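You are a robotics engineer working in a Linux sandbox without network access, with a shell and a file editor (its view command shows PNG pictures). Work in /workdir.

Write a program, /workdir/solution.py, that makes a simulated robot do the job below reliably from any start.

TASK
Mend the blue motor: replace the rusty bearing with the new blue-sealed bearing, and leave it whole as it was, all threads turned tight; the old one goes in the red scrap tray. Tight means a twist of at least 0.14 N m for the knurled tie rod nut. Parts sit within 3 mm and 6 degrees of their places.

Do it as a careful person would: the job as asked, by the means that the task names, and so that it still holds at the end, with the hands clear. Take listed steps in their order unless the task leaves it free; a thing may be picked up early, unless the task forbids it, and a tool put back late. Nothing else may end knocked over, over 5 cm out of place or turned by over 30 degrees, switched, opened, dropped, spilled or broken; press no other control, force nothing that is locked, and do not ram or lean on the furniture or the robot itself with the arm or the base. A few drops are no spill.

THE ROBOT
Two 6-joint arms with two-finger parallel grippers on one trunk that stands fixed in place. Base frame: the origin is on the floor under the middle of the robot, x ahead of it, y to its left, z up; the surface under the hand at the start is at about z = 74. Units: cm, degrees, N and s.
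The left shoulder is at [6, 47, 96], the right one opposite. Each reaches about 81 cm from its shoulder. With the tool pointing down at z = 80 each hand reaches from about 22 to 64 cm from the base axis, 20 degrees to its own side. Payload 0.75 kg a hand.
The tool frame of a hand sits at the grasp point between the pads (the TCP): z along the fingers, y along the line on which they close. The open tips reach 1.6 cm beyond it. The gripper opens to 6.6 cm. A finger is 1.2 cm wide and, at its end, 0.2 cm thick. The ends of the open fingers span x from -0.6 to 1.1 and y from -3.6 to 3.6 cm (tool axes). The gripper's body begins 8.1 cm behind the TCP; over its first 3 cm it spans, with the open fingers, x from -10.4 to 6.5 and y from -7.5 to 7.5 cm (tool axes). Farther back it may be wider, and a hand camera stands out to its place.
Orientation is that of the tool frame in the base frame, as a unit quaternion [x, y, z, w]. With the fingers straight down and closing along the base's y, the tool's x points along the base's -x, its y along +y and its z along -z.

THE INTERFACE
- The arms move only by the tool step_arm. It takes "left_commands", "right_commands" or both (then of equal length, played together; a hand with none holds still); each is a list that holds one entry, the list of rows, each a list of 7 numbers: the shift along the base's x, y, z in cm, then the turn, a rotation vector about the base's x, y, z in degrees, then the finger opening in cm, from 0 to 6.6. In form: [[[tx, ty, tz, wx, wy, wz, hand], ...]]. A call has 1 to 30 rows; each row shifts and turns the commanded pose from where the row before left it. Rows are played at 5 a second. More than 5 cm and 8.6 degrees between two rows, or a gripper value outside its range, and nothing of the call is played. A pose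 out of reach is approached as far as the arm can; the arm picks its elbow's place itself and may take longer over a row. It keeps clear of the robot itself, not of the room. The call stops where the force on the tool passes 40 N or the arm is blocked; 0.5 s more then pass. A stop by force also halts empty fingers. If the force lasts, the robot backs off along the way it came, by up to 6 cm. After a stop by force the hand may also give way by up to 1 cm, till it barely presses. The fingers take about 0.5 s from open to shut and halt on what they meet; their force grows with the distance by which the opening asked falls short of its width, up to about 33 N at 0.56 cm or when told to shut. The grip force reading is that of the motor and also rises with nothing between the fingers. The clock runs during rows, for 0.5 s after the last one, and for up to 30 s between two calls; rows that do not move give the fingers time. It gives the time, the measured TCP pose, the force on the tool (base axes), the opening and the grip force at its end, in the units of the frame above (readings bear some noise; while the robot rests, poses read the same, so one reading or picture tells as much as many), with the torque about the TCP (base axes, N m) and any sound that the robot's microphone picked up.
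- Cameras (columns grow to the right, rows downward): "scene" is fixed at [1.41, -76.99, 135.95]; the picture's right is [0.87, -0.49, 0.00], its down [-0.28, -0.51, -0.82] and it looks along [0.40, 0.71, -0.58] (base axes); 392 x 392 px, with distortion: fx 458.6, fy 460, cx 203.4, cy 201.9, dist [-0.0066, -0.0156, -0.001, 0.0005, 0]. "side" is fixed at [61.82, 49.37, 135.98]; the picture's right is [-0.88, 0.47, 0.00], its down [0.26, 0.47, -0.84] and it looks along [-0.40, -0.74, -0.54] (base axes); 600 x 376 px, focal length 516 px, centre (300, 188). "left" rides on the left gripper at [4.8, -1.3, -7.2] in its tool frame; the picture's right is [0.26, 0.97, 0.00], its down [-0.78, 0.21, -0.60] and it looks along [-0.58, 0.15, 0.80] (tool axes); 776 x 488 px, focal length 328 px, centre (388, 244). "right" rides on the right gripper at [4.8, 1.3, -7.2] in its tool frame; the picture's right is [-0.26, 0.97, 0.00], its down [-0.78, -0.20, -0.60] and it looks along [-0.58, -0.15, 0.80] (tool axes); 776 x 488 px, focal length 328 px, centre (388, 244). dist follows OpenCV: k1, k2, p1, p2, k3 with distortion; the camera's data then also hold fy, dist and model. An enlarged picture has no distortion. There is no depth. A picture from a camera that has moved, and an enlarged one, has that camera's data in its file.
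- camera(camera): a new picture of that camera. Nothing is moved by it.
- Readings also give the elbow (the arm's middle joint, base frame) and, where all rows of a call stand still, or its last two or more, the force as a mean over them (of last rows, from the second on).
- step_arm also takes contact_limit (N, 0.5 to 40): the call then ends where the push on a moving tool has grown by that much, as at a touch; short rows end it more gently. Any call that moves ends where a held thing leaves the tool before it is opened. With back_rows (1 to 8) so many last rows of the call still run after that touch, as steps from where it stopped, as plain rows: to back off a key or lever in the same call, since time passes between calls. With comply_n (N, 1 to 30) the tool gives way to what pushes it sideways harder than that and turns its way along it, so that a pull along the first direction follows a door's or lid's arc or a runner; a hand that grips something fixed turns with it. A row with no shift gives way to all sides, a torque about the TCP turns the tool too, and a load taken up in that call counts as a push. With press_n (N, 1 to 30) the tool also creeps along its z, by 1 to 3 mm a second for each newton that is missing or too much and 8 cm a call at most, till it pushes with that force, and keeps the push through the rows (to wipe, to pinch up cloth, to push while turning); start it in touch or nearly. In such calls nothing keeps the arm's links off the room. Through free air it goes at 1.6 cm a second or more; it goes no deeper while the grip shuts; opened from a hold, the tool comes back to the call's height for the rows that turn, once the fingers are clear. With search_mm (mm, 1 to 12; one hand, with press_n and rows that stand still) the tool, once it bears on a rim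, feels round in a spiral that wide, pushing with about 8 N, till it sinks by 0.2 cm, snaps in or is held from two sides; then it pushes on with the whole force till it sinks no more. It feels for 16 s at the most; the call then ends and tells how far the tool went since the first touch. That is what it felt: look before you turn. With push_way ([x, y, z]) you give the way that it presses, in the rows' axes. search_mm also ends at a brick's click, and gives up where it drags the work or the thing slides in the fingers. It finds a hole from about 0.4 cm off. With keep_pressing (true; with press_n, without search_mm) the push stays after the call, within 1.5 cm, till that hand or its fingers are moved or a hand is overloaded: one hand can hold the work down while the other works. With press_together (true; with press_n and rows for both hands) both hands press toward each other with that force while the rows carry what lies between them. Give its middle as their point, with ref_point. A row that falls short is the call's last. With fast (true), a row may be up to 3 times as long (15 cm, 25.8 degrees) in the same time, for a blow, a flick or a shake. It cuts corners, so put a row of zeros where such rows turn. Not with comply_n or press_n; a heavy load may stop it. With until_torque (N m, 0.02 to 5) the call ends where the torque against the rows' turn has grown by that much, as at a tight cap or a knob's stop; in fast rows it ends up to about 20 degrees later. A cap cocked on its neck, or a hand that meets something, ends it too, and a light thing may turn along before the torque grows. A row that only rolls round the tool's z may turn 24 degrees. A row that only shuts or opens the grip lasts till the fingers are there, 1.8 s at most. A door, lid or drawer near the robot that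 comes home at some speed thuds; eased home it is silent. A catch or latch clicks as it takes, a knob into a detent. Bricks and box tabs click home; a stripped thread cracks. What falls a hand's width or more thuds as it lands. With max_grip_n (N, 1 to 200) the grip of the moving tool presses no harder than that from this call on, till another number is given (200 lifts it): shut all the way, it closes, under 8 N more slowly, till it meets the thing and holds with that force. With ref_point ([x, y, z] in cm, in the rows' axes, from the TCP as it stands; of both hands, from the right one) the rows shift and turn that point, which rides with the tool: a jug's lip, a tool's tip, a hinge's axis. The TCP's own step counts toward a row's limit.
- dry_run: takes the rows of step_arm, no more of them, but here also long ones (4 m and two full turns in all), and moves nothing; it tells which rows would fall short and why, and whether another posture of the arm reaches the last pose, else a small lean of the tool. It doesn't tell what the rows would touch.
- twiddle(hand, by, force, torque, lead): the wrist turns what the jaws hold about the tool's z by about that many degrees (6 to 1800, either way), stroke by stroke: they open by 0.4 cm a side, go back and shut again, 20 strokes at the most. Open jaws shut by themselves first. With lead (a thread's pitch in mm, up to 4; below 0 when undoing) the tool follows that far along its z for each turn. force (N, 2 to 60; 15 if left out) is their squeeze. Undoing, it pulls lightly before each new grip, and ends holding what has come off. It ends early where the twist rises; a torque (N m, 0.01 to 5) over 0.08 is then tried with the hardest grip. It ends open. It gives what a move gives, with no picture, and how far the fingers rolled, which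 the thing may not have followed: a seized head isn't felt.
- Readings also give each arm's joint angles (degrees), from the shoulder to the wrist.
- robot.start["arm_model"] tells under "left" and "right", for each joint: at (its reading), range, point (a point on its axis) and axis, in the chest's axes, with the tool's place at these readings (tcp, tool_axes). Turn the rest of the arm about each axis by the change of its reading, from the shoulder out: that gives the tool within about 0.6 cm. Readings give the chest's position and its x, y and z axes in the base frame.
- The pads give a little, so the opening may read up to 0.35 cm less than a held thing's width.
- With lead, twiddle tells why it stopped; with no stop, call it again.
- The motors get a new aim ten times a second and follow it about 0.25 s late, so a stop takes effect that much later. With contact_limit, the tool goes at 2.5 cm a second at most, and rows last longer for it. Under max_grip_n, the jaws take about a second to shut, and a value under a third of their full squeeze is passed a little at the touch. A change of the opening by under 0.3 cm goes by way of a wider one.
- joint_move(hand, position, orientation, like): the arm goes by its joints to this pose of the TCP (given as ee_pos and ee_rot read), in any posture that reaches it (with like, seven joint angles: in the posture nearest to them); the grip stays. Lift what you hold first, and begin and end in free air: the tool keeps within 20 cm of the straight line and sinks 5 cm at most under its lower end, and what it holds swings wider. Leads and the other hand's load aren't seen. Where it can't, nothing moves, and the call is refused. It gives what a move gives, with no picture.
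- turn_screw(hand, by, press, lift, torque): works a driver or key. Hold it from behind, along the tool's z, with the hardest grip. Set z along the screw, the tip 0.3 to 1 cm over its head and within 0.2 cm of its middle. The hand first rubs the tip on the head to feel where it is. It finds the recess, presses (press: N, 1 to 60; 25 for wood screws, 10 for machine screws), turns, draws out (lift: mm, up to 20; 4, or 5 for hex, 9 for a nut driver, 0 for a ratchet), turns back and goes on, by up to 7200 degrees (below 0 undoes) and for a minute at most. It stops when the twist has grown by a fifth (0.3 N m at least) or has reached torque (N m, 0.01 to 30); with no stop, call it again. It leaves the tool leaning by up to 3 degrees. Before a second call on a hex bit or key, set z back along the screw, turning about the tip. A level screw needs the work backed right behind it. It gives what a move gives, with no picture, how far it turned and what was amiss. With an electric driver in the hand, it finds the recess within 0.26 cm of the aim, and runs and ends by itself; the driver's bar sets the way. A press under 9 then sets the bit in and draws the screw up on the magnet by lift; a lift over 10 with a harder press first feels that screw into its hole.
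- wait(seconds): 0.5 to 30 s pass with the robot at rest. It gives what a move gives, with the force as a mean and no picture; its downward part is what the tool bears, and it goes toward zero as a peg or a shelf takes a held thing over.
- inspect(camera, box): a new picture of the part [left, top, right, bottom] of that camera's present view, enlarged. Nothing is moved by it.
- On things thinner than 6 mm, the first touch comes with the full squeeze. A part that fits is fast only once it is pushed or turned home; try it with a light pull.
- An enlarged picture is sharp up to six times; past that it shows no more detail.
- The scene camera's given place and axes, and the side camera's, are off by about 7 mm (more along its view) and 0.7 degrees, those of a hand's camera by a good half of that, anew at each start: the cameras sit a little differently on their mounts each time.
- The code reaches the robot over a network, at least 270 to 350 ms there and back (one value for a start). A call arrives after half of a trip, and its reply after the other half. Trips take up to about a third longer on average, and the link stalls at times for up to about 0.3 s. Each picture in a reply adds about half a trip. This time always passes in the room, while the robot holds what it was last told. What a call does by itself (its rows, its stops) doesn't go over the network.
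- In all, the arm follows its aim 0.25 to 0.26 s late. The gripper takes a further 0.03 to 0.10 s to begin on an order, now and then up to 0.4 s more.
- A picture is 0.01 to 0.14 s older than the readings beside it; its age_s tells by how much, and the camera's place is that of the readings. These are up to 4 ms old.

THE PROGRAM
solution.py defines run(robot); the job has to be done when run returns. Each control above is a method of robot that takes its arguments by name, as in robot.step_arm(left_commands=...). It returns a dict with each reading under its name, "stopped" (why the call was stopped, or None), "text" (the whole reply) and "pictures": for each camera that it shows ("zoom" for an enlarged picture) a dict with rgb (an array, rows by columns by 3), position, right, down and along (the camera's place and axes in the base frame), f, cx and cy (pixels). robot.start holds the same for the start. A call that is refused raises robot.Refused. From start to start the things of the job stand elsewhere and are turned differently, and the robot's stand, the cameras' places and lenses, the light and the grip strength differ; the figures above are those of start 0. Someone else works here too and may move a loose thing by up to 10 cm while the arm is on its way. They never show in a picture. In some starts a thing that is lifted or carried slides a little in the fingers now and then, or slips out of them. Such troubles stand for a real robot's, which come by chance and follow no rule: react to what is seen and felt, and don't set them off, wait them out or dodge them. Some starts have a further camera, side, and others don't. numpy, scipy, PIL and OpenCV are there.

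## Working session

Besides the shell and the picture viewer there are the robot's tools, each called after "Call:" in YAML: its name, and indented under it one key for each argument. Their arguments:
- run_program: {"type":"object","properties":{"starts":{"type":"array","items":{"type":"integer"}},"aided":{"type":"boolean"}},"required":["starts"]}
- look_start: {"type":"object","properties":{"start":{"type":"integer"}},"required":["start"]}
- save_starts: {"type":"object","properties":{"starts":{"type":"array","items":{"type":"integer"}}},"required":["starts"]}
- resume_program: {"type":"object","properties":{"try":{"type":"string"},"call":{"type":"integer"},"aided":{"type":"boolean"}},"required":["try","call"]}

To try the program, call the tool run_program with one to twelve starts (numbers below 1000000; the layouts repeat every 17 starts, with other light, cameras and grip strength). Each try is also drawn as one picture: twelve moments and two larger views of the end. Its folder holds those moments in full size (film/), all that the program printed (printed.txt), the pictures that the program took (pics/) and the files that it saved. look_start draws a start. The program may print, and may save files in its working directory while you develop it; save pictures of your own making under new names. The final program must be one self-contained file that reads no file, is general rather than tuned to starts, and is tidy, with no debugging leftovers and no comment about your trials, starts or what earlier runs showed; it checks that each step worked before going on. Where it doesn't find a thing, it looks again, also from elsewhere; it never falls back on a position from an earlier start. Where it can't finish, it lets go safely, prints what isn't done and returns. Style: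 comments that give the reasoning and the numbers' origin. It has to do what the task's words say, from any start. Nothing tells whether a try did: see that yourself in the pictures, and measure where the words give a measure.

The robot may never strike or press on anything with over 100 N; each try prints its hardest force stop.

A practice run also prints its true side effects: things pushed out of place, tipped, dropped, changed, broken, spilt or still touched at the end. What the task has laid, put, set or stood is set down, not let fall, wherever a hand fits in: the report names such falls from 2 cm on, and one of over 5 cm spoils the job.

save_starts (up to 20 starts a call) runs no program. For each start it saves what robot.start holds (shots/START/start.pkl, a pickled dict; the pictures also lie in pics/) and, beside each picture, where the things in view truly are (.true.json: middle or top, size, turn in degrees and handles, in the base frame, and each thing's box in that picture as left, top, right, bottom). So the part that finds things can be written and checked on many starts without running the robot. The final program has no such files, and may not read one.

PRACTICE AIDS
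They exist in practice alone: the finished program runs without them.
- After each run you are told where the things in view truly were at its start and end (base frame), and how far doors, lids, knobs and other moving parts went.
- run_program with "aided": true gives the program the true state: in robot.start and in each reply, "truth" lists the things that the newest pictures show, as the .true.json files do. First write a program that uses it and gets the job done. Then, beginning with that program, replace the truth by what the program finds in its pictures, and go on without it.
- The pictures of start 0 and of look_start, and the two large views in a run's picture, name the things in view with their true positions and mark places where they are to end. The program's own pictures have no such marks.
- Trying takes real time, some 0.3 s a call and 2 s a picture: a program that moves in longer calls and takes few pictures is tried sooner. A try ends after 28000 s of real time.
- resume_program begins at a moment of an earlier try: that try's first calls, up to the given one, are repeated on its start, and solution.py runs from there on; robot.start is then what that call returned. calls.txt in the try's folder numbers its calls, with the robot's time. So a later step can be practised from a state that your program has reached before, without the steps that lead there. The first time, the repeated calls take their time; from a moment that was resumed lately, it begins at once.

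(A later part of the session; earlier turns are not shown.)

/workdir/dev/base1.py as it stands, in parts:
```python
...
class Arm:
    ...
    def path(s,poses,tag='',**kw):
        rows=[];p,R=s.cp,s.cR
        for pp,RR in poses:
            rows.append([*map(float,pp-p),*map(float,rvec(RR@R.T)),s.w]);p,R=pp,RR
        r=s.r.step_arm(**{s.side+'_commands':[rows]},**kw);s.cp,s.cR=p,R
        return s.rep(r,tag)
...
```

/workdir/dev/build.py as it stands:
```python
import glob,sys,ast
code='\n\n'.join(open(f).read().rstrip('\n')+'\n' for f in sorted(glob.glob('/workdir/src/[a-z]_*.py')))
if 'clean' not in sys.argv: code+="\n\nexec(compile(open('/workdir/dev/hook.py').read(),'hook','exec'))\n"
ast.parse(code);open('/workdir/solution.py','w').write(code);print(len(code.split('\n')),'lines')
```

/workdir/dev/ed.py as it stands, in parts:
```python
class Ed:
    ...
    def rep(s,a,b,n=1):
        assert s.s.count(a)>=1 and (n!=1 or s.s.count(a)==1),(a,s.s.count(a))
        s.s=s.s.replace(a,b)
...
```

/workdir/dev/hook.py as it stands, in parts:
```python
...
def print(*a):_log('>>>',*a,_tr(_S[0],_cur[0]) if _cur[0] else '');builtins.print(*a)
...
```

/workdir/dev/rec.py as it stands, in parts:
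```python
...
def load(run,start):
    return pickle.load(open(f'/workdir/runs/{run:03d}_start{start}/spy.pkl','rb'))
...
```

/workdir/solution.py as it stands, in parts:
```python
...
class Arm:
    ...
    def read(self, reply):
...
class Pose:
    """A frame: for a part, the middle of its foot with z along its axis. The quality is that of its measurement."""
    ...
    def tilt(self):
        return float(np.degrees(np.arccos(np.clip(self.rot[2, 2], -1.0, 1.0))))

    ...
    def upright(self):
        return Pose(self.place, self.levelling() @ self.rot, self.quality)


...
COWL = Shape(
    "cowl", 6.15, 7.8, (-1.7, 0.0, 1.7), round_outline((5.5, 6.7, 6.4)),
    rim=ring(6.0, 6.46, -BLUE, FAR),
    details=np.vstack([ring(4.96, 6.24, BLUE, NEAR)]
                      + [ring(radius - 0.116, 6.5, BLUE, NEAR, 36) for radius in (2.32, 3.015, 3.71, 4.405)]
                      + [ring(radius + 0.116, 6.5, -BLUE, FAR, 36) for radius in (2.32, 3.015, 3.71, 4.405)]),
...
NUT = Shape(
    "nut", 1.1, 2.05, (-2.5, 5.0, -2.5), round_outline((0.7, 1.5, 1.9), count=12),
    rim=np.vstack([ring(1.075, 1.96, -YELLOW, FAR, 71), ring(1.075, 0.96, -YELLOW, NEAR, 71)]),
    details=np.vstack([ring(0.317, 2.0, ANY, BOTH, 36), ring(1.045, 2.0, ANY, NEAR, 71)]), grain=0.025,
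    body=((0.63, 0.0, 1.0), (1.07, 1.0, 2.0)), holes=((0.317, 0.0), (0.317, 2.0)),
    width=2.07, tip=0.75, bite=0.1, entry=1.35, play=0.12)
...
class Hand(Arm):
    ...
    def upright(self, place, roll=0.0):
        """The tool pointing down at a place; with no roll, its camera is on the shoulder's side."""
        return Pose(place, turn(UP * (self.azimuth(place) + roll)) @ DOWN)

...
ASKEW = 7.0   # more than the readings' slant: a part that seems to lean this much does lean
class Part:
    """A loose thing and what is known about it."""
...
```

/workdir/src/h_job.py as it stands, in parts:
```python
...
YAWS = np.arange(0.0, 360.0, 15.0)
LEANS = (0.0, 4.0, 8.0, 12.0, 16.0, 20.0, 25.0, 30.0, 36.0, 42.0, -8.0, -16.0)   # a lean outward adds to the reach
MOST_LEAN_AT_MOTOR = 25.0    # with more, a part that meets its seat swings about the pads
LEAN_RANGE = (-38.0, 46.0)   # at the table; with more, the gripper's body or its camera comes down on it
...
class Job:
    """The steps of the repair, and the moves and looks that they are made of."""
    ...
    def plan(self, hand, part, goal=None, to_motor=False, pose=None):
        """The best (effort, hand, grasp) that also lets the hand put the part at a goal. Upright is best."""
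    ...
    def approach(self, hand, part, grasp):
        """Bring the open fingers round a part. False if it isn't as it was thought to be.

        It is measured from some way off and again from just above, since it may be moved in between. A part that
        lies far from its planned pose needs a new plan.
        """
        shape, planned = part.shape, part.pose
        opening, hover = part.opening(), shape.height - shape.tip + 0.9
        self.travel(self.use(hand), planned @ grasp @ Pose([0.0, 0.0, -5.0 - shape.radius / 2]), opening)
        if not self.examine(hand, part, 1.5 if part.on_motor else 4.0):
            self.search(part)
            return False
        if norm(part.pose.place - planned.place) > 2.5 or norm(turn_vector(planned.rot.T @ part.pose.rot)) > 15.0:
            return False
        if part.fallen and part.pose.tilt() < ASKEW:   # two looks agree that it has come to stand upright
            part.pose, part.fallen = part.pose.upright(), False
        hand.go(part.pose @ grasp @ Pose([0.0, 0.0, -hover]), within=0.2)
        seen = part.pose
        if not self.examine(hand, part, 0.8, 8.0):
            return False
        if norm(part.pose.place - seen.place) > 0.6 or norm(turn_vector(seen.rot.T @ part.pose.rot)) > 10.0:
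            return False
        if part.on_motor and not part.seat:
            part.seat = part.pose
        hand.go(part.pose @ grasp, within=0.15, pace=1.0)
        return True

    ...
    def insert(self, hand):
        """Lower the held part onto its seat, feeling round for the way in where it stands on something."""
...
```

```bash
cd /workdir && cat dev/t7.py | head -60; cat dev/hook.py | head -150
```

```text
import pickle,sys,time,collections
src=open('/workdir/solution.py').read().split("exec(compile")[0];exec(src)
np.set_printoptions(suppress=True,precision=1,linewidth=200)
class R:
    Refused=Exception
r=R();r.start=pickle.load(open('/workdir/shots/0/start.pkl','rb'))
J=Job(r);J.bench.leaflet=Pose([66,-10,74]);J.bench.tray.pose=Pose([35,-22,74])
for m,b in(((37,10),(24.7,2.3)),((42,10),(25.2,.1)),((37,15),(24,21)),((37,5),(27.5,-11.4)),((42,5),(29.2,12.2)),((42,0),(28.6,-4.4)),((42,5),(57.5,11.8))):
  for dx in(0,-2,-4,-5):
    J.bench.motor=Pose([*m,74]);new=J.bench.new;new.pose=Pose([b[0]+dx,b[1],74]);new.seat=Pose([*m,84.4])
    out=[]
    for h in J.hands:
        for goal in (new.seat,None):
            e,_,g=J.plan(h,new,goal,bool(goal));out.append('%5.1f/%2.0f'%(e,180-g.tilt() if g else -1))
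    print(m,b,dx,out)
# dev only: logs what the program does beside the truth
import pickle,traceback,builtins,time,functools
np.set_printoptions(suppress=True,precision=2,linewidth=220)
def _log(*a):
    with open('log.txt','a') as f: builtins.print(*a,file=f)
class _Spy:
    def __init__(s,r): s._r=r;s.start=r.start;s.Refused=r.Refused;s.n=0;s.truth=r.start.get('truth');s.clock=0;s.pics=[];s.calls=[];s.fits=[]
    def __getattr__(s,name):
        f=getattr(s._r,name)
        def g(**k):
            r=f(**k);s.n+=1;s.truth=r.get('truth');s.clock=r.get('clock',s.clock)
            if name in('camera','inspect'):
                for c,p in r['pictures'].items():
                    q=dict(p);q['rgb']=cv2.imencode('.jpg',np.asarray(p['rgb'])[...,::-1],[cv2.IMWRITE_JPEG_QUALITY,95,cv2.IMWRITE_JPEG_SAMPLING_FACTOR,cv2.IMWRITE_JPEG_SAMPLING_FACTOR_444])[1];s.pics.append(dict(n=s.n,cam=k.get('camera'),pic=q,truth=s.truth))
                line=f"{s.n} {name} {k} pic{len(s.pics)-1}"
            else:
                side=k.get('hand') or ('left' if 'left_commands' in k else 'right')
                rows=k.get(side+'_commands',[[]])[0];d=np.sum(rows,0)[:6].round(2).tolist() if rows else ''
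                o={a:b for a,b in k.items() if 'commands' not in a and a not in('hand','position','orientation','like') and b!=200}
                ex=[l for l in r['text'].split('\n') if l and not l.startswith(('left','right','chest','clock','stopped','stops so','truth'))]
                line=f"{s.n} {side[0]} t{r.get('clock')} n{len(rows)} {d} {round(rows[-1][6],2) if rows else name} {o or ''} -> {r.get(side+'_ee_pos')} F{r.get(side+'_mean force',r.get(side+'_force'))} Tz{r.get(side+'_ft_torque',[0,0,0])[2]} w{r.get(side+'_gripper_width')} g{r.get(side+'_gripper_force')} {r.get('stopped') or ''} {ex or ''} {_tr(s,_cur[0]) if _cur[0] else ''}"
                s.calls.append(dict(n=s.n,name=name,k=k,r={a:b for a,b in r.items() if a not in('pictures','text')}))
                if r.get('stopped') or ex: _log('      !',s.n,(r.get('stopped') or '')[:110],ex)
            _log('        ',line) if 0 else open('spy.txt','a').write(line+'\n')
            return r
        return g
def print(*a):_log('>>>',*a,_tr(_S[0],_cur[0]) if _cur[0] else '');builtins.print(*a)
_NAMES={'cowl':'cowl','fan':'cream fan','nut':'nut','end shield':'shield','rusty bearing':'rusty','new bearing':'sealed','scrap tray':'scrap tray','open motor':'blue motor'}
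_cur=[None];_S=[None];_depth=[0]
def _truth(s,part):
    T=[t for t in (s.truth or []) if _NAMES[part.shape.name] in t['name'] and 'centre' in t]
    if not T:return None
    ref=part.pose.place if part.pose else np.zeros(3)
    for h in _S[1].hands if len(_S)>1 else []:
        if h.part is part: ref=h.place
    return min(T,key=lambda t:norm(np.array(t['centre'])-ref))
def _tr(s,part):
    t=_truth(s,part)
    return f"T{t['centre']} y{t['yaw']} t{t['tilt']}" if t else 'T-'
def _fmt(x):
    if isinstance(x,Pose):return f"{x.place} y{heading(x.rot[:,0]):.1f} t{x.tilt():.1f} q{x.quality:.2f}"
    if isinstance(x,Part):return x.shape.name
    if isinstance(x,Hand):return x.side
    if isinstance(x,(list,tuple)):return '['+','.join(map(_fmt,x))+']'
    if isinstance(x,float):return '%.2f'%x
    if isinstance(x,View):return 'view'
    return str(x)
def _wrap(name,before):
    if not hasattr(Job,name):return
    f=getattr(Job,name)
    def g(self,*a,**k):
        s=_S[0];part=next((x for x in a if isinstance(x,Part)),None) or next((x.part for x in a if isinstance(x,Hand)),None)
        hand=next((x for x in a if isinstance(x,Hand)),None)
        if part:_cur[0]=part
        ind='  '*_depth[0]
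        if before:_log(f"{ind}[{s.n} t{s.clock:.0f}] {name} {_fmt(a)}")
        _depth[0]+=1;g0=hand.grasp if hand else None
        try:r=f(self,*a,**k)
        finally:_depth[0]-=1
        ex=''
        if name.startswith('examine'):ex=f"{_fmt(part.pose) if r else ''} slant{turn_vector(hand.slant(hand.place)[0])[:2]} {_tr(s,part)} pic{len(s.pics)-1} fits{[round(float(x['pose'].quality),2) for x in s.fits if x['pic']==len(s.pics)-1]}"
        if name=='measure_hold' and hand.grasp:d=hand.grasp.inverse();ex=f"inhand{d.place} turn{turn_vector(d.rot@g0.rot)} {_tr(s,part)} pic{len(s.pics)-1}"
        if name=='twist':ex=f"g{s.calls[-1]['r'][hand.side+'_gripper_force']} {_tr(s,_cur[0])}"
        if name in('sink','release'):ex=f"F{hand.force.round(0)} {_tr(s,part)}"
        if name=='survey':ex=f"leaflet {_fmt(self.bench.leaflet)} tray {_fmt(self.bench.tray.pose)} {_tr(s,self.bench.tray)} new {_fmt(self.bench.new.pose)} cams {[(h.camera.place-h.stated_camera.place,round(h.camera.quality,2)) for h in self.hands]}"
        if name=='approach' and r:ex=f"roll {hand.roll(hand.tool):.0f} lean {180-hand.tool.tilt():.1f} stretch {hand.stretch(hand.tool):.1f} miss {hand.place-(part.pose@a[2]).place}"
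        if not before or ex:_log(f"{ind}[{s.n} t{s.clock:.0f}] {name} {_fmt(part) if part else ''} -> {_fmt(r)} {ex}")
        return r
    g.__name__=name;setattr(Job,name,g)
for _n in('remove','fit','scrap','search','unscrew','screw_on','insert','set_down','survey','tighten','let_go','upend','make_room'):_wrap(_n,True)
for _n in('examine','examine_fallen','measure_hold','sink','release','sighting','approach','twist'):_wrap(_n,False)
_fit0=fit_shape
def fit_shape(view,shape,guess,*a,**k):
    p=_fit0(view,shape,guess,*a,**k);s=_S[0];J=_S[1] if len(_S)>1 else None
    cam=s.pics[-1]['cam'];h=[h for h in J.hands if h.side==cam]
    if h:s.fits.append(dict(pic=len(s.pics)-1,shape=shape.name,guess=guess,pose=p,args=a,camera=Pose(view.place,view.axes.T),tool=h[0].tool,slant=h[0].slant(h[0].place)[0],width=h[0].width,held=h[0].part is not None))
    return p
_init0=Job.__init__
def _init(self,*a):_S.append(self);_init0(self,*a)
Job.__init__=_init
_run0=run
def run(robot):
    s=_S[0]=_Spy(robot);t=time.process_time()
    try:_run0(s)
    except BaseException:_log(traceback.format_exc());builtins.print('CRASH',traceback.format_exc()[-300:])
    finally:
        _log('END t',s.clock,'calls',s.n,'pics',len(s.pics),'cpu %.0f'%(time.process_time()-t))
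        P=lambda p:(p.place,p.rot,p.quality)
        pickle.dump(dict(pics=s.pics,calls=s.calls,fits=[{k:P(v) if isinstance(v,Pose) else v for k,v in f.items()} for f in s.fits]),open('spy.pkl','wb'))
_MODE=open('/workdir/dev/mode.txt').read().split()
if len(_MODE):exec(compile(open('/workdir/dev/'+_MODE[0]+'.py').read(),_MODE[0],'exec'))
```

```bash
cd /workdir && cp -r src src_033 && python3 - <<'EOF'
import sys
sys.path.insert(0,'/workdir/dev')
from ed import Ed
with Ed('src/h_job.py') as e:
    e.rep("""        if part.fallen and part.pose.tilt() < ASKEW:   # two looks agree that it has come to stand upright
""","""        # Two looks agree that it has come to stand upright. A nut is too small to tell a slight lean by.
        if part.fallen and part.pose.tilt() < (ASKEW if shape is NUT else 3.0):
""")
EOF
python3 dev/build.py
cat > dev/t8.py <<'EOF'
import pickle,sys,time,collections
src=open('/workdir/solution.py').read().split("exec(compile")[0];exec(src)
np.set_printoptions(suppress=True,precision=1,linewidth=200)
class R:
    Refused=Exception
r=R();r.start=pickle.load(open('/workdir/shots/0/start.pkl','rb'))
J=Job(r);J.bench.leaflet=Pose([66,-10,74]);J.bench.tray.pose=Pose([35,-22,74]);J.bench.motor=Pose([42,10,74]);J.bench.new.pose=Pose([55,-5,74])
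for leans in (LEANS,LEANS+(-25.,-36.)):
  LEANS=leans
  for shape in (COWL,NUT):
    print(shape.name,leans[-1])
    for x in (21,23,25,27,30):
        row=[]
        for y in (28,32,36,40,44,48,54):
            p=Part(shape,Pose([x,y,74]));p.fallen=True
            e,_,g=J.plan(J.hands[0],p)
            row.append('%5.1f/%2.0f'%(e,180-g.tilt()))
        print(x,row)
EOF
python3 dev/t8.py
```

```text
1795 lines
cowl -16.0
21 ['  4.3/16', ' 11.3/16', '  inf/ 0', '  inf/ 0', '  inf/ 0', '  inf/ 0', '  inf/ 0']
23 ['  1.7/ 8', '  3.2/16', '  inf/ 0', '  inf/ 0', '  inf/ 0', '  inf/ 0', '  inf/ 0']
25 ['  0.0/ 0', '  1.6/ 8', '  3.2/16', '  inf/ 0', '  inf/ 0', '  inf/ 0', '  inf/ 0']
27 ['  0.0/ 0', '  1.6/ 8', '  1.6/ 8', '  3.2/16', '  3.2/16', '  3.2/16', '  3.2/16']
30 ['  0.0/ 0', '  0.0/ 0', '  1.6/ 8', '  1.6/ 8', '  1.6/ 8', '  1.6/ 8', '  1.6/ 8']
nut -16.0
21 ['  6.3/16', '  inf/ 0', '  inf/ 0', '  inf/ 0', '  inf/ 0', '  inf/ 0', '  inf/ 0']
23 ['  4.6/16', '  4.6/16', '  inf/ 0', '  inf/ 0', '  inf/ 0', '  inf/ 0', '  inf/ 0']
25 ['  3.0/ 4', '  3.3/16', '  4.6/16', '  inf/ 0', '  inf/ 0', '  inf/ 0', '  inf/ 0']
27 ['  0.5/ 0', '  1.6/ 8', '  3.2/16', '  3.2/16', '  inf/ 0', '  inf/ 0', '  3.2/16']
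30 ['  0.1/ 0', '  0.0/ 0', '  1.6/ 8', '  1.6/ 8', '  3.2/16', '  3.2/16', '  1.6/ 8']
cowl -36.0
21 ['  4.3/16', '  6.1/25', '  8.4/36', '  8.3/36', '  8.3/36', '  8.3/36', '  8.3/36']
23 ['  1.7/ 8', '  3.2/16', '  5.0/25', '  5.0/25', '  7.2/36', '  7.2/36', '  5.0/25']
25 ['  0.0/ 0', '  1.6/ 8', '  3.2/16', '  5.0/25', '  5.0/25', '  5.0/25', '  5.0/25']
27 ['  0.0/ 0', '  1.6/ 8', '  1.6/ 8', '  3.2/16', '  3.2/16', '  3.2/16', '  3.2/16']
30 ['  0.0/ 0', '  0.0/ 0', '  1.6/ 8', '  1.6/ 8', '  1.6/ 8', '  1.6/ 8', '  1.6/ 8']
nut -36.0
21 ['  6.3/16', '  6.8/25', '  9.0/36', '  9.0/36', '  9.0/36', '  9.0/36', '  9.0/36']
23 ['  4.6/16', '  4.6/16', '  5.2/25', '  7.3/36', '  7.3/36', '  7.3/36', '  7.3/36']
25 ['  3.0/ 4', '  3.3/16', '  4.6/16', '  5.0/25', '  5.0/25', '  5.0/25', '  5.0/25']
27 ['  0.5/ 0', '  1.6/ 8', '  3.2/16', '  3.2/16', '  5.0/25', '  5.0/25', '  3.2/16']
30 ['  0.1/ 0', '  0.0/ 0', '  1.6/ 8', '  1.6/ 8', '  3.2/16', '  3.2/16', '  1.6/ 8']
```

```bash
cd /workdir && python3 - <<'EOF'
import sys
sys.path.insert(0,'/workdir/dev')
from ed import Ed
with Ed('src/h_job.py') as e:
    e.rep("""LEANS = (0.0, 4.0, 8.0, 12.0, 16.0, 20.0, 25.0, 30.0, 36.0, 42.0, -8.0, -16.0)   # a lean outward adds to the reach
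""","""# Fingers that point outward add to the reach; pointing inward, they get at what lies close to the shoulder.
LEANS = (0.0, 4.0, 8.0, 12.0, 16.0, 20.0, 25.0, 30.0, 36.0, 42.0, -8.0, -16.0, -25.0, -36.0)
""")
EOF
cat dev/flip1.py; cat dev/drop2.py; cat dev/f.sh
```

```text
# dev only: drops a part over the motor's edge till it lies upset, then lets the program recover it
_rng=[None]
def _r():
    if _rng[0] is None:_rng[0]=np.random.default_rng(int(abs(_S[1].hands[0].camera.place[0])*1e5))
    return _rng[0]
def _pp(self,step,part):
    self.to_do.append(f"{step.__name__} the {part.shape.name}");self.persist(step,part)
def _toss(self,part):
    hand=self.fetch(part,[part.hand],part.seat or part.pose,True) if part.seat and not part.on_motor else self.fetch(part,[part.hand])
    a=np.radians(90*np.sign(hand.chain.shoulder[1])+_r().uniform(-25,25));d=part.shape.radius*_r().uniform(.6,1.)+(2.5 if part.shape is COWL else 3.5)
    goal=Pose(self.bench.motor.place+[d*np.cos(a),d*np.sin(a),18.5],part.pose.upright().rot)
    goal=self.best_turn(hand,goal,False)[1]
    self.travel(hand,goal@hand.grasp)
    hand.grip(part.opening(),8);hand.part=None
    part.last,part.pose=Pose(hand.place,part.pose.rot),None
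    t=_truth(_S[0],part);_log('>>> TOSS',part.shape.name,t and (t['centre'],t['tilt']))
    hand.go(hand.tool.shifted(UP*4))
    return t and t['tilt']>50
def _trial(self,part,times,until):
    for k in range(8):
        up=_toss(self,part);_pp(self,self.remove,part)
        if up:_log('>>> RECOVERED',part.shape.name,_tr(_S[0],part));times-=1
        if not times or _S[0].clock>until:break
    hand=self.fetch(part,self.hands);self.set_down(hand,self.free_spot(hand,hand));self.examine(hand,part,1.5,20.)
def _work(self):
    bench=self.bench
    cowl=self.survey();cowl.hand=self.worker
    if 'cowl' in _MODE:_trial(self,cowl,2,450)
    else:self.persist(self.remove,cowl)
    bench.motor=Pose(cowl.seat.place-UP*9.6)
    fan=self.add(FAN,bench.motor.shifted(UP*12.9));fan.hand=self.worker
    if 'fan' in _MODE:_trial(self,fan,2,_S[0].clock+400)
    elif 'shield' in _MODE:self.persist(self.remove,fan)
    if 'shield' not in _MODE:return
    shield=self.add(SHIELD,bench.motor.shifted(UP*10.0))
    self.look_at_shield(self.worker,shield)
    nuts=[self.add(NUT,shield.pose@Pose([x,0,.6])) for x in(-4.5,4.5)]
    for nut in nuts:
        nut.hand=self.nearest_hand(nut.pose.place)
        if nut.hand is not self.worker:self.look_at_shield(nut.hand,shield)
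        self.persist(self.remove,nut)
    shield.hand=self.worker
    _trial(self,shield,2,_S[0].clock+400)
Job.work=_work
exec(compile(open('/workdir/dev/slipper.py').read(),'slipper','exec'))
_left=[0]
def _w(part):
    if _left[0]>0:_left[0]-=1;return True
_want[0]=_w
def _loose(self,nut):
    hand=self.fetch(nut,[nut.hand],nut.seat,True)
    nut.pose,nut.on_motor=self.insert(hand),True
    self.release(hand,nut,nut.pose)
def _work(self):
    bench=self.bench
    cowl=self.survey();cowl.hand=self.worker
    _left[0]=int(_r().random()<.5);self.persist(self.remove,cowl)
    bench.motor=Pose(cowl.seat.place-UP*9.6)
    fan=self.add(FAN,bench.motor.shifted(UP*12.9));fan.hand=self.worker
    _left[0]=int(_r().random()<.5);self.persist(self.remove,fan)
    shield=self.add(SHIELD,bench.motor.shifted(UP*10.0))
    self.look_at_shield(self.worker,shield)
    nuts=[self.add(NUT,shield.pose@Pose([x,0,.6])) for x in(-4.5,4.5)]
    nut=nuts[int(_r().random()<.5)]
    nut.hand=self.nearest_hand(nut.pose.place)
    if nut.hand is not self.worker:self.look_at_shield(nut.hand,shield)
    for k in range(3):
        _left[0]=1;_pp(self,self.remove,nut);_log('>>> PARKED')
        if _S[0].clock>850:break
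        _left[0]=1;_pp(self,lambda n:_loose(self,n),nut);_log('>>> ON ROD')
        if _S[0].clock>850:break
Job.work=_work
def _pp(self,step,part):
    self.to_do.append(f"{step.__name__} the {part.shape.name}");self.persist(step,part)
#!/bin/bash
# f.sh RUN START [from] [n]
grep -E '>>>|upend|examine_fallen.*True|approach|search|set_down|release|make_room' runs/$1_start$2/log.txt | sed -E 's/slant\[[^]]*\] //; s/fits\[.*//; s/^ +//; s/examine_fallen/exf/; s/stopped in row.*measured one/SLIP/; s/ miss \[.*//' | cut -c1-135 | tail -n +${3:-1} | head -${4:-40}
```

```bash
cd /workdir && echo "flip1 shield" > dev/mode.txt && python3 dev/build.py
```

```text
1796 lines
```

Call:
run_program:
  starts: [0,1,2,3,4,5]
  aided: true

```text
start 0: the program ran to its end; ended at 1447 s after 613 calls; force stops 0; side effects: none; picture: runs/034_start0/film.png
truly, at the start (base frame, cm): blue-sealed bearing middle [46.6, -11.8, 74.5], turned -38.0 degrees; end shield middle [37.0, 0.0, 85.0], turned -90.0 degrees; cream fan middle [37.0, 0.0, 88.3], turned -90.0 degrees; blue fan cowl middle [37.0, 0.0, 87.5], turned -90.0 degrees; scrap top [32.5, -24.0, 74.4], turned 73.0 degrees; red scrap tray middle [32.5, -24.0, 75.5], turned 73.0 degrees; leaflet middle [64.3, -22.3, 87.3], turned -95.0 degrees
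truly, at the end (base frame, cm): blue-sealed bearing middle [46.6, -11.8, 74.5], turned -38.0 degrees; end shield middle [51.0, 29.9, 75.0], turned -79.0 degrees; knurled tie rod nut middle [40.5, 27.9, 75.0], turned -42.0 degrees; knurled tie rod nut middle [49.0, -21.7, 75.0], turned -89.0 degrees; cream fan middle [31.5, 23.7, 75.3], turned -72.0 degrees; blue fan cowl middle [47.3, 16.0, 77.9], turned -64.0 degrees; rusty bearing middle [37.0, 0.0, 84.9], turned -90.0 degrees; scrap top [32.5, -24.0, 74.4], turned 73.0 degrees; red scrap tray middle [32.5, -24.0, 75.5], turned 73.0 degrees; leaflet middle [64.3, -22.3, 87.3], turned -95.0 degrees
Trying to remove the nut: the left arm was stopped: stopped in row 7 (left hand): the held thing left the tool; the commanded pose is now the measured one
Trying to remove the end shield: the end shield is nowhere to be seen
Not done: scrap the rusty bearing, fit the new bearing, fit the end shield, fit the nut, fit the nut, fit the fan, fit the cowl, remove the end shield.

start 1: the program ran to its end; ended at 2962 s after 1218 calls; force stops 0; side effects: none; picture: runs/034_start1/film.png
truly, at the start (base frame, cm): blue-sealed bearing middle [41.8, -0.6, 74.5], turned 129.0 degrees; knurled tie rod nut middle [42.0, 19.5, 85.6], turned -90.0 degrees; knurled tie rod nut middle [42.0, 10.5, 85.6], turned -90.0 degrees; cream fan middle [42.0, 15.0, 88.3], turned -90.0 degrees; blue fan cowl middle [42.0, 15.0, 87.5], turned -90.0 degrees; scrap top [35.5, -13.6, 74.4], turned -121.0 degrees; red scrap tray middle [35.5, -13.6, 75.5], turned -121.0 degrees
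truly, at the end (base frame, cm): blue-sealed bearing middle [41.8, -0.6, 74.5], turned 129.0 degrees; end shield middle [40.8, 23.7, 83.8], turned -73.0 degrees; knurled tie rod nut middle [28.1, 27.2, 75.0], turned -176.0 degrees; knurled tie rod nut middle [46.1, 43.2, 75.0], turned -93.0 degrees; cream fan middle [40.3, 32.4, 75.3], turned -60.0 degrees; blue fan cowl middle [52.3, 31.3, 77.9], turned -59.0 degrees; rusty bearing middle [42.0, 15.0, 84.9], turned -91.0 degrees; scrap top [35.5, -13.6, 74.4], turned -121.0 degrees; red scrap tray middle [35.5, -13.6, 75.5], turned -121.0 degrees
Trying to remove the end shield: the end shield is nowhere to be seen
Trying to remove the end shield: the end shield is nowhere to be seen
Trying to remove the end shield: the end shield is nowhere to be seen
Trying to remove the end shield: the end shield is nowhere to be seen
Trying to remove the end shield: the end shield is nowhere to be seen
Trying to remove the end shield: the end shield is nowhere to be seen
Giving up: can't remove the end shield
Not done: scrap the rusty bearing, fit the new bearing, fit the end shield, fit the nut, fit the nut, fit the fan, fit the cowl, remove the end shield, remove the end shield.

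start 2: the program ran to its end; ended at 952 s after 390 calls; force stops 3, the hardest at 41 N; side effects: none; picture: runs/034_start2/film.png
truly, at the start (base frame, cm): blue-sealed bearing middle [38.3, 0.1, 74.5], turned 3.0 degrees; end shield middle [37.0, 15.0, 85.0], turned -90.0 degrees; knurled tie rod nut middle [37.0, 19.5, 85.6], turned -90.0 degrees; knurled tie rod nut middle [37.0, 10.5, 85.6], turned -90.0 degrees; cream fan middle [37.0, 15.0, 88.3], turned -90.0 degrees; blue fan cowl middle [37.0, 15.0, 87.5], turned -90.0 degrees; scrap top [33.8, -16.3, 74.4], turned -65.0 degrees; red scrap tray middle [33.8, -16.3, 75.5], turned -65.0 degrees
truly, at the end (base frame, cm): blue-sealed bearing middle [38.3, 0.1, 74.5], turned 3.0 degrees; end shield middle [22.1, 35.0, 75.0], turned -46.0 degrees; knurled tie rod nut middle [41.2, 43.2, 75.0], turned -70.0 degrees; cream fan middle [29.4, 39.3, 75.3], turned -49.0 degrees; blue fan cowl middle [49.1, 32.4, 77.9], turned -60.0 degrees; rusty bearing middle [37.0, 15.0, 84.9], turned -90.0 degrees; scrap top [33.8, -16.3, 74.4], turned -65.0 degrees; red scrap tray middle [33.8, -16.3, 75.5], turned -65.0 degrees
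Trying to remove the end shield: the left arm was stopped: stopped in row 3 (left hand): the force on the tool passed its limit at 41 N (the readings are from after the stop); the commanded pose is now the measured one
Trying to remove the end shield: the left arm was stopped: stopped in row 5 (left hand): the force on the tool passed its limit at 41 N (the readings are from after the stop); the commanded pose is now the measured one
Trying to remove the end shield: the left arm was stopped: stopped in row 3 (left hand): the force on the tool passed its limit at 40 N (the readings are from after the stop); the commanded pose is now the measured one
Trying to remove the end shield: no hand gets at the end shield
Trying to remove the end shield: no hand gets at the end shield
Trying to remove the end shield: no hand gets at the end shield
Giving up: can't remove the end shield
Not done: scrap the rusty bearing, fit the new bearing, fit the end shield, fit the nut, fit the nut, fit the fan, fit the cowl, remove the end shield, remove the end shield.

start 3: the program ran to its end; ended at 739 s after 325 calls; force stops 0; side effects: none; picture: runs/034_start3/film.png
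truly, at the start (base frame, cm): blue-sealed bearing middle [28.6, -4.4, 74.5], turned -165.0 degrees; cream fan middle [42.0, 0.0, 88.3], turned -90.0 degrees; blue fan cowl middle [42.0, 0.0, 87.5], turned -90.0 degrees; scrap top [32.2, -21.1, 74.4], turned -104.0 degrees; red scrap tray middle [32.2, -21.1, 75.5], turned -104.0 degrees
truly, at the end (base frame, cm): blue-sealed bearing middle [28.6, -4.4, 74.5], turned -165.0 degrees; end shield middle [51.9, 21.3, 75.4], turned 41.0 degrees; knurled tie rod nut middle [48.4, -16.9, 75.0], turned -140.0 degrees; cream fan middle [54.1, 26.7, 75.3], turned -89.0 degrees; blue fan cowl middle [36.0, 18.6, 77.9], turned -74.0 degrees; rusty bearing middle [42.0, 0.0, 84.9], turned -90.0 degrees; scrap top [32.2, -21.1, 74.4], turned -104.0 degrees; red scrap tray middle [32.2, -21.1, 75.5], turned -104.0 degrees
Trying to remove the end shield: no hand gets at the end shield
Trying to remove the end shield: no hand gets at the end shield
Trying to remove the end shield: no hand gets at the end shield
Trying to remove the end shield: no hand gets at the end shield
Trying to remove the end shield: no hand gets at the end shield
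Trying to remove the end shield: no hand gets at the end shield
Giving up: can't remove the end shield
Not done: remove the end shield, scrap the rusty bearing, fit the new bearing, fit the end shield, fit the nut, fit the nut, fit the fan, fit the cowl, remove the end shield.

start 4: the program ran to its end; ended at 508 s after 222 calls; force stops 0; side effects: none; picture: runs/034_start4/film.png
truly, at the start (base frame, cm): blue-sealed bearing middle [36.7, -2.2, 74.5], turned -157.0 degrees; cream fan middle [47.0, 10.0, 88.3], turned -90.0 degrees; blue fan cowl middle [47.0, 10.0, 87.5], turned -90.0 degrees; scrap top [50.3, -20.9, 74.4], turned -116.0 degrees; red scrap tray middle [50.3, -20.9, 75.5], turned -116.0 degrees
truly, at the end (base frame, cm): blue-sealed bearing middle [36.7, -2.2, 74.5], turned -157.0 degrees; end shield middle [47.7, 33.9, 75.5], turned 99.0 degrees; knurled tie rod nut middle [29.1, 14.1, 75.0], turned -153.0 degrees; cream fan middle [53.5, 35.1, 75.3], turned -56.0 degrees; blue fan cowl middle [33.1, 23.8, 77.9], turned -83.0 degrees; rusty bearing middle [47.0, 10.0, 84.9], turned -91.0 degrees; scrap top [50.3, -20.9, 74.4], turned -116.0 degrees; red scrap tray middle [50.3, -20.9, 75.5], turned -116.0 degrees
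Trying to remove the end shield: no hand gets at the end shield
Trying to remove the end shield: no hand gets at the end shield
Trying to remove the end shield: no hand gets at the end shield
Trying to remove the end shield: no hand gets at the end shield
Trying to remove the end shield: no hand gets at the end shield
Trying to remove the end shield: no hand gets at the end shield
Giving up: can't remove the end shield
Not done: remove the end shield, scrap the rusty bearing, fit the new bearing, fit the end shield, fit the nut, fit the nut, fit the fan, fit the cowl, remove the end shield.

start 5: the program ran to its end; ended at 445 s after 183 calls; force stops 0; side effects: none; picture: runs/034_start5/film.png
truly, at the start (base frame, cm): blue-sealed bearing middle [30.8, -3.1, 74.5], turned 103.0 degrees; end shield middle [37.0, 10.0, 85.0], turned -90.0 degrees; knurled tie rod nut middle [37.0, 14.5, 85.6], turned -90.0 degrees; knurled tie rod nut middle [37.0, 5.5, 85.6], turned -90.0 degrees; cream fan middle [37.0, 10.0, 88.3], turned -90.0 degrees; blue fan cowl middle [37.0, 10.0, 87.5], turned -90.0 degrees; scrap top [33.7, -24.9, 74.4], turned -69.0 degrees; red scrap tray middle [33.7, -24.9, 75.5], turned -69.0 degrees; leaflet middle [65.5, -3.4, 87.3], turned -80.0 degrees
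truly, at the end (base frame, cm): blue-sealed bearing middle [30.8, -3.1, 74.5], turned 103.0 degrees; end shield middle [29.2, 36.3, 75.0], turned 1.0 degrees; knurled tie rod nut middle [38.6, 37.3, 75.0], turned -72.0 degrees; cream fan middle [34.3, 26.7, 75.3], turned -77.0 degrees; blue fan cowl middle [46.5, 25.6, 77.9], turned -76.0 degrees; scrap top [33.7, -24.9, 74.4], turned -69.0 degrees; red scrap tray middle [33.7, -24.9, 75.5], turned -69.0 degrees
Giving up: the left arm was stopped: stopped in row 10 (left hand): the held thing left the tool; the commanded pose is now the measured one
Not done: scrap the rusty bearing, fit the new bearing, fit the end shield, fit the nut, fit the nut, fit the fan, fit the cowl, remove the end shield.
```

```bash
cd /workdir && for s in 0 1 2 3 4; do echo "== $s"; grep -E '>>>|upend|examine_fallen|make_room' runs/034_start$s/log.txt | grep -i shield | sed -E 's/slant\[[^]]*\] //; s/fits\[.*//; s/^ +//; s/examine_fallen/exf/; s/stopped in row.*measured one/SLIP/' | cut -c1-150 | head -22; done
```

```text
== 0
>>> TOSS end shield ([42.9, 31.8, 76.2], 13)
[189 t430] exf end shield -> False  T[42.9, 31.8, 76.2] y150.0 t13 pic30 
[190 t430] exf end shield -> False  T[42.9, 31.8, 76.2] y150.0 t13 pic31 
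[195 t447] exf end shield -> False  T[42.9, 31.8, 76.2] y150.0 t13 pic34 
[196 t447] exf end shield -> True [41.49 31.84 75.28] y-26.8 t13.6 q0.64 T[42.9, 31.8, 76.2] y150.0 t13 pic35 
[199 t462] exf end shield -> True [42.92 31.68 75.18] y-26.3 t13.2 q0.74 T[42.9, 31.8, 76.2] y150.0 t13 pic36 
[201 t467] exf end shield -> True [42.87 31.6  75.19] y-26.0 t13.1 q0.76 T[42.9, 31.8, 76.2] y150.0 t13 pic37 
>>> TOSS end shield ([35.6, 23.2, 76.3], 160)
[212 t490] exf end shield -> False  T[35.6, 23.2, 76.3] y-3.0 t160 pic40 
[213 t490] exf end shield -> False  T[35.6, 23.2, 76.3] y-3.0 t160 pic41 
[218 t503] exf end shield -> False  T[35.6, 23.2, 76.3] y-3.0 t160 pic44 
[219 t503] exf end shield -> False  T[35.6, 23.2, 76.3] y-3.0 t160 pic45 
[224 t519] exf end shield -> False  T[35.6, 23.2, 76.3] y-3.0 t160 pic48 
[225 t519] exf end shield -> False  T[35.6, 23.2, 76.3] y-3.0 t160 pic49 
[230 t534] exf end shield -> False  T[35.6, 23.2, 76.3] y-3.0 t160 pic52 
[231 t534] exf end shield -> False  T[35.6, 23.2, 76.3] y-3.0 t160 pic53 
[236 t548] exf end shield -> False  T[35.6, 23.2, 76.3] y-3.0 t160 pic56 
[237 t548] exf end shield -> False  T[35.6, 23.2, 76.3] y-3.0 t160 pic57 
[242 t564] exf end shield -> False  T[35.6, 23.2, 76.3] y-3.0 t160 pic60 
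[247 t576] exf end shield -> False  T[35.6, 23.2, 76.3] y-3.0 t160 pic63 
[248 t576] exf end shield -> False  T[35.6, 23.2, 76.3] y-3.0 t160 pic64 
[253 t590] exf end shield -> False  T[35.6, 23.2, 76.3] y-3.0 t160 pic67 
== 1
>>> TOSS end shield ([34.0, 49.1, 75.0], 0)
[161 t370] exf end shield -> False  T- pic25 
[162 t370] exf end shield -> False  T- pic26 
[167 t385] exf end shield -> False  T[34.0, 49.1, 75.0] y-47.0 t0 pic29 
[168 t385] exf end shield -> True [34.32 49.39 73.62] y-46.8 t0.2 q0.63 T[34.0, 49.1, 75.0] y-47.0 t0 pic30 
[173 t401] exf end shield -> False  T- pic33 
[174 t401] exf end shield -> False  T- pic34 
[179 t418] exf end shield -> False  T- pic37 
[180 t418] exf end shield -> False  T- pic38 
[185 t432] exf end shield -> False  T[34.0, 49.1, 75.0] y-47.0 t0 pic41 
[186 t432] exf end shield -> True [33.92 49.31 73.6 ] y-46.2 t0.2 q0.64 T[34.0, 49.1, 75.0] y-47.0 t0 pic42 
[190 t451] exf end shield -> True [34.03 49.21 73.92] y-49.0 t0.3 q0.77 T[34.0, 49.1, 75.0] y-47.0 t0 pic43 
>>> TOSS end shield ([40.8, 23.7, 83.8], 23)
[204 t477] exf end shield -> False  T[40.8, 23.7, 83.8] y-73.0 t23 pic47 
[205 t477] exf end shield -> False  T[40.8, 23.7, 83.8] y-73.0 t23 pic48 
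[210 t490] exf end shield -> False  T[40.8, 23.7, 83.8] y-73.0 t23 pic51 
[211 t490] exf end shield -> False  T[40.8, 23.7, 83.8] y-73.0 t23 pic52 
[216 t506] exf end shield -> False  T[40.8, 23.7, 83.8] y-73.0 t23 pic55 
[217 t506] exf end shield -> False  T[40.8, 23.7, 83.8] y-73.0 t23 pic56 
[222 t520] exf end shield -> False  T[40.8, 23.7, 83.8] y-73.0 t23 pic59 
[223 t520] exf end shield -> False  T[40.8, 23.7, 83.8] y-73.0 t23 pic60 
[228 t534] exf end shield -> False  T[40.8, 23.7, 83.8] y-73.0 t23 pic63 
== 2
>>> TOSS end shield ([37.4, 38.2, 75.2], 174)
[160 t374] exf end shield -> False  T[37.4, 38.2, 75.2] y19.0 t174 pic25 
[161 t374] exf end shield -> False  T[37.4, 38.2, 75.2] y19.0 t174 pic26 
[166 t389] exf end shield -> False  T[37.4, 38.2, 75.2] y19.0 t174 pic29 
[167 t389] exf end shield -> False  T[37.4, 38.2, 75.2] y19.0 t174 pic30 
[172 t406] exf end shield -> False  T[37.4, 38.2, 75.2] y19.0 t174 pic33 
[173 t406] exf end shield -> False  T[37.4, 38.2, 75.2] y19.0 t174 pic34 
[178 t422] exf end shield -> False  T- pic37 
[179 t422] exf end shield -> False  T- pic38 
[184 t436] exf end shield -> False  T[37.4, 38.2, 75.2] y19.0 t174 pic41 
[185 t436] exf end shield -> False  T[37.4, 38.2, 75.2] y19.0 t174 pic42 
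[190 t450] exf end shield -> False  T- pic45 
[191 t450] exf end shield -> False  T- pic46 
[196 t465] exf end shield -> False  T- pic49 
[197 t465] exf end shield -> False  T- pic50 
[202 t480] exf end shield -> False  T[37.4, 38.2, 75.2] y19.0 t174 pic53 
[203 t480] exf end shield -> True [37.25 38.6  76.12] y-166.7 t175.6 q0.71 T[37.4, 38.2, 75.2] y19.0 t174 pic54 
[203 t480] upend [end shield]
[208 t501] exf end shield -> True [36.29 37.57 76.02] y-166.6 t175.8 q0.81 T[37.4, 38.2, 75.2] y19.0 t174 pic55 
[210 t506] exf end shield -> True [36.48 37.61 76.03] y-166.6 t175.8 q0.80 T[37.4, 38.2, 75.2] y19.0 t174 pic56 
[228 t543] exf end shield -> False  T[47.5, 52.4, 75.0] y-166.0 t0 pic57 
[234 t558] exf end shield -> True [47.6  52.47 73.79] y-166.9 t0.7 q0.87 T[47.5, 52.4, 75.0] y-166.0 t0 pic59 
== 3
>>> TOSS end shield ([51.9, 21.3, 75.4], 169)
[175 t394] exf end shield -> False  T[51.9, 21.3, 75.4] y41.0 t169 pic26 
[176 t394] exf end shield -> False  T[51.9, 21.3, 75.4] y41.0 t169 pic27 
[181 t410] exf end shield -> False  T[51.9, 21.3, 75.4] y41.0 t169 pic30 
[182 t410] exf end shield -> False  T[51.9, 21.3, 75.4] y41.0 t169 pic31 
[187 t425] exf end shield -> False  T[51.9, 21.3, 75.4] y41.0 t169 pic34 
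[188 t425] exf end shield -> False  T[51.9, 21.3, 75.4] y41.0 t169 pic35 
[193 t439] exf end shield -> False  T[51.9, 21.3, 75.4] y41.0 t169 pic38 
[194 t439] exf end shield -> False  T[51.9, 21.3, 75.4] y41.0 t169 pic39 
[199 t452] exf end shield -> False  T[51.9, 21.3, 75.4] y41.0 t169 pic42 
[200 t452] exf end shield -> False  T[51.9, 21.3, 75.4] y41.0 t169 pic43 
[205 t466] exf end shield -> False  T[51.9, 21.3, 75.4] y41.0 t169 pic46 
[206 t466] exf end shield -> False  T[51.9, 21.3, 75.4] y41.0 t169 pic47 
[211 t482] exf end shield -> False  T[51.9, 21.3, 75.4] y41.0 t169 pic50 
[212 t482] exf end shield -> False  T[51.9, 21.3, 75.4] y41.0 t169 pic51 
[217 t495] exf end shield -> False  T[51.9, 21.3, 75.4] y41.0 t169 pic54 
[218 t495] exf end shield -> False  T[51.9, 21.3, 75.4] y41.0 t169 pic55 
[223 t509] exf end shield -> False  T[51.9, 21.3, 75.4] y41.0 t169 pic58 
[224 t509] exf end shield -> False  T[51.9, 21.3, 75.4] y41.0 t169 pic59 
[228 t524] exf end shield -> False  T[51.9, 21.3, 75.4] y41.0 t169 pic61 
[232 t532] exf end shield -> False  T[51.9, 21.3, 75.4] y41.0 t169 pic63 
[236 t540] exf end shield -> False  T[51.9, 21.3, 75.4] y41.0 t169 pic65 
== 4
>>> TOSS end shield ([47.7, 33.9, 75.5], 166)
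[174 t396] exf end shield -> False  T[47.7, 33.9, 75.5] y99.0 t166 pic25 
[175 t396] exf end shield -> False  T[47.7, 33.9, 75.5] y99.0 t166 pic26 
[180 t412] exf end shield -> False  T[47.7, 33.9, 75.5] y99.0 t166 pic29 
[181 t412] exf end shield -> True [49.04 33.31 76.49] y171.6 t166.2 q0.81 T[47.7, 33.9, 75.5] y99.0 t166 pic30 
[181 t412] upend [end shield]
[186 t434] exf end shield -> False  T[47.7, 33.9, 75.5] y99.0 t166 pic31 
[191 t446] exf end shield -> True [47.78 34.12 76.22] y-59.2 t170.3 q0.87 T[47.7, 33.9, 75.5] y99.0 t166 pic33 
[191 t446] upend [end shield]
[191 t446] make_room [end shield]
[209 t481] upend [end shield]
[209 t481] make_room [end shield]
>>> Trying to remove the end shield: no hand gets at the end shield T[47.7, 33.9, 75.5] y99.0 t166
[211 t486] upend [end shield]
[211 t486] make_room [end shield]
>>> Trying to remove the end shield: no hand gets at the end shield T[47.7, 33.9, 75.5] y99.0 t166
[213 t490] upend [end shield]
[213 t490] make_room [end shield]
>>> Trying to remove the end shield: no hand gets at the end shield T[47.7, 33.9, 75.5] y99.0 t166
[215 t493] upend [end shield]
[215 t493] make_room [end shield]
>>> Trying to remove the end shield: no hand gets at the end shield T[47.7, 33.9, 75.5] y99.0 t166
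```

```bash
cd /workdir && cat dev/u5.py; ls runs/034_start*/spy.pkl -la; grep -E 'sighting' runs/034_start3/log.txt | tail -n +3 | cut -c1-140 | head -14
```

```text
import json,glob,sys,pickle,time
exec(open('/workdir/solution.py').read().split("exec(compile")[0])
np.set_printoptions(suppress=True,precision=2,linewidth=200)
KEY={COWL:'cowl',FAN:'cream',SHIELD:'shield'}
_D={}
def case(run,s,i,shape):
    if (run,s) not in _D:
        _D.clear();_D[run,s]=pickle.load(open(f'/workdir/runs/{run:03d}_start{s}/spy.pkl','rb'))
    D=_D[run,s]
    f=[f for f in D['fits'] if f['pic']==i][0];p=dict(D['pics'][i]['pic']);p['rgb']=cv2.imdecode(p['rgb'],1)[...,::-1]
    v=View(p,Pose(*f['camera']))
    for k in(-1,1):v.cover(Pose(*f['tool']).at(finger_corners(f['width'],k)))
    t=[t for t in D['pics'][i]['truth'] if KEY[shape] in t['name']][0]
    return v,t
def refit(v,t,shape):
    M=grid(np.r_[t['centre'][:2],74+shape.height/2]+[1.,-1.,0],[.7*shape.radius]*2+[.5],scan_step(shape))
    return fit_fallen(v,shape,M,UPSET_TILTS,6.)
def tile(v,shape,b,W=520):
    im=np.clip(v.rgb[...,::-1]*1.4,0,255).astype(np.uint8).copy()
    P,px,n,c=edges_in_view(v,body_edges(v,shape,b),(),b)
    sc=v.f/norm(b.place-v.place);noise=max(.5,.025*sc)
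    off,st=find_edges(v.blurred(round(float(np.clip(noise,.8,3)),1)),px,n,c,max(2,.09*sc));st*=max(1,min(noise,3))
    c0=v.project(shape.middle(b));R=int(1.25*np.abs(px-c0).max());S=W/(2*R)
    A=np.array([[S,0,W/2-S*(c0[0]-.5)],[0,S,W/2-S*(c0[1]-.5)]]);im=cv2.warpAffine(im,A,(W,W),flags=cv2.INTER_CUBIC)
    for q,o,s in zip(px,off,st):cv2.circle(im,tuple(int(round(x)) for x in (q-c0)*S+W/2),2,(0,255,255) if s<2 else (0,0,255) if abs(o)>1.6*noise else (0,255,0),-1)
    return im
def sheet(T,n=3):
    T+=[T[0]*0]*(-len(T)%n);cv2.imwrite('/workdir/pics/o.png',np.vstack([np.hstack(T[k:k+n]) for k in range(0,len(T),n)]))
if __name__=='__main__' and len(sys.argv)>2:
    shape={'cowl':COWL,'fan':FAN,'shield':SHIELD}[sys.argv[1]];T=[]
    for a in sys.argv[3:]:
        s,i=map(int,a.split(':'));v,t=case(int(sys.argv[2]),s,i,shape);b=refit(v,t,shape)
        print(a,t['centre'],t['tilt'],'q%.2f t%.0f'%(b.quality,b.tilt()),shape.middle(b));T.append(tile(v,shape,b))
    sheet(T)
-rw-r--r-- 1 agent agent 27010854 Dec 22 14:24 runs/034_start0/spy.pkl
-rw-r--r-- 1 agent agent 69821512 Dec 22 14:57 runs/034_start1/spy.pkl
-rw-r--r-- 1 agent agent 14155988 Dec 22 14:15 runs/034_start2/spy.pkl
-rw-r--r-- 1 agent agent 12494466 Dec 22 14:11 runs/034_start3/spy.pkl
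-rw-r--r-- 1 agent agent  4041209 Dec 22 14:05 runs/034_start4/spy.pkl
-rw-r--r-- 1 agent agent  4195925 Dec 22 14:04 runs/034_start5/spy.pkl
    [173 t394] sighting end shield -> [51.2  29.33 74.32] y0.0 t0.0 q0.64 
    [179 t410] sighting end shield -> [51.47 28.53 74.32] y0.0 t0.0 q0.59 
    [185 t425] sighting end shield -> [ 48.8  -13.6   74.32] y0.0 t0.0 q0.46 
    [191 t439] sighting end shield -> [51.2  29.33 74.32] y0.0 t0.0 q0.67 
    [197 t452] sighting end shield -> [51.47 28.8  74.32] y0.0 t0.0 q0.65 
    [203 t466] sighting end shield -> [ 49.33 -13.87  74.32] y0.0 t0.0 q0.48 
    [209 t482] sighting end shield -> [51.2  29.33 74.32] y0.0 t0.0 q0.63 
    [215 t495] sighting end shield -> [51.73 28.53 74.32] y0.0 t0.0 q0.55 
    [221 t509] sighting end shield -> [50.93  3.73 74.32] y0.0 t0.0 q0.51 
    [227 t524] sighting end shield -> [48.8  26.67 74.32] y0.0 t0.0 q0.58 
    [231 t532] sighting end shield -> [52.53 28.   74.32] y0.0 t0.0 q0.54 
    [235 t540] sighting end shield -> [52.27 27.73 74.32] y0.0 t0.0 q0.55 
    [239 t550] sighting end shield -> [18.67 -0.8  74.32] y0.0 t0.0 q0.46 
    [245 t564] sighting end shield -> [53.6  29.33 74.32] y0.0 t0.0 q0.60 
```

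```bash
cd /workdir && cat > dev/show.py <<'EOF'
import pickle,sys,cv2,numpy as np
T=[];D={}
for a in sys.argv[2:]:
    s,i=map(int,a.split(':'))
    if s not in D:D={s:pickle.load(open(f'/workdir/runs/{sys.argv[1]}_start{s}/spy.pkl','rb'))}
    im=cv2.imdecode(D[s]['pics'][i]['pic']['rgb'],1);im=cv2.resize(im,(640,402));cv2.putText(im,a,(5,20),0,.7,(0,255,255),2);T.append(im)
T+=[T[0]*0]*(-len(T)%2);cv2.imwrite('/workdir/pics/o.png',np.vstack([np.hstack(T[k:k+2]) for k in range(0,len(T),2)]))
EOF
python3 dev/show.py 034 3:25 3:27 2:24 2:54 0:39 4:33
```

```text
(no output)
```

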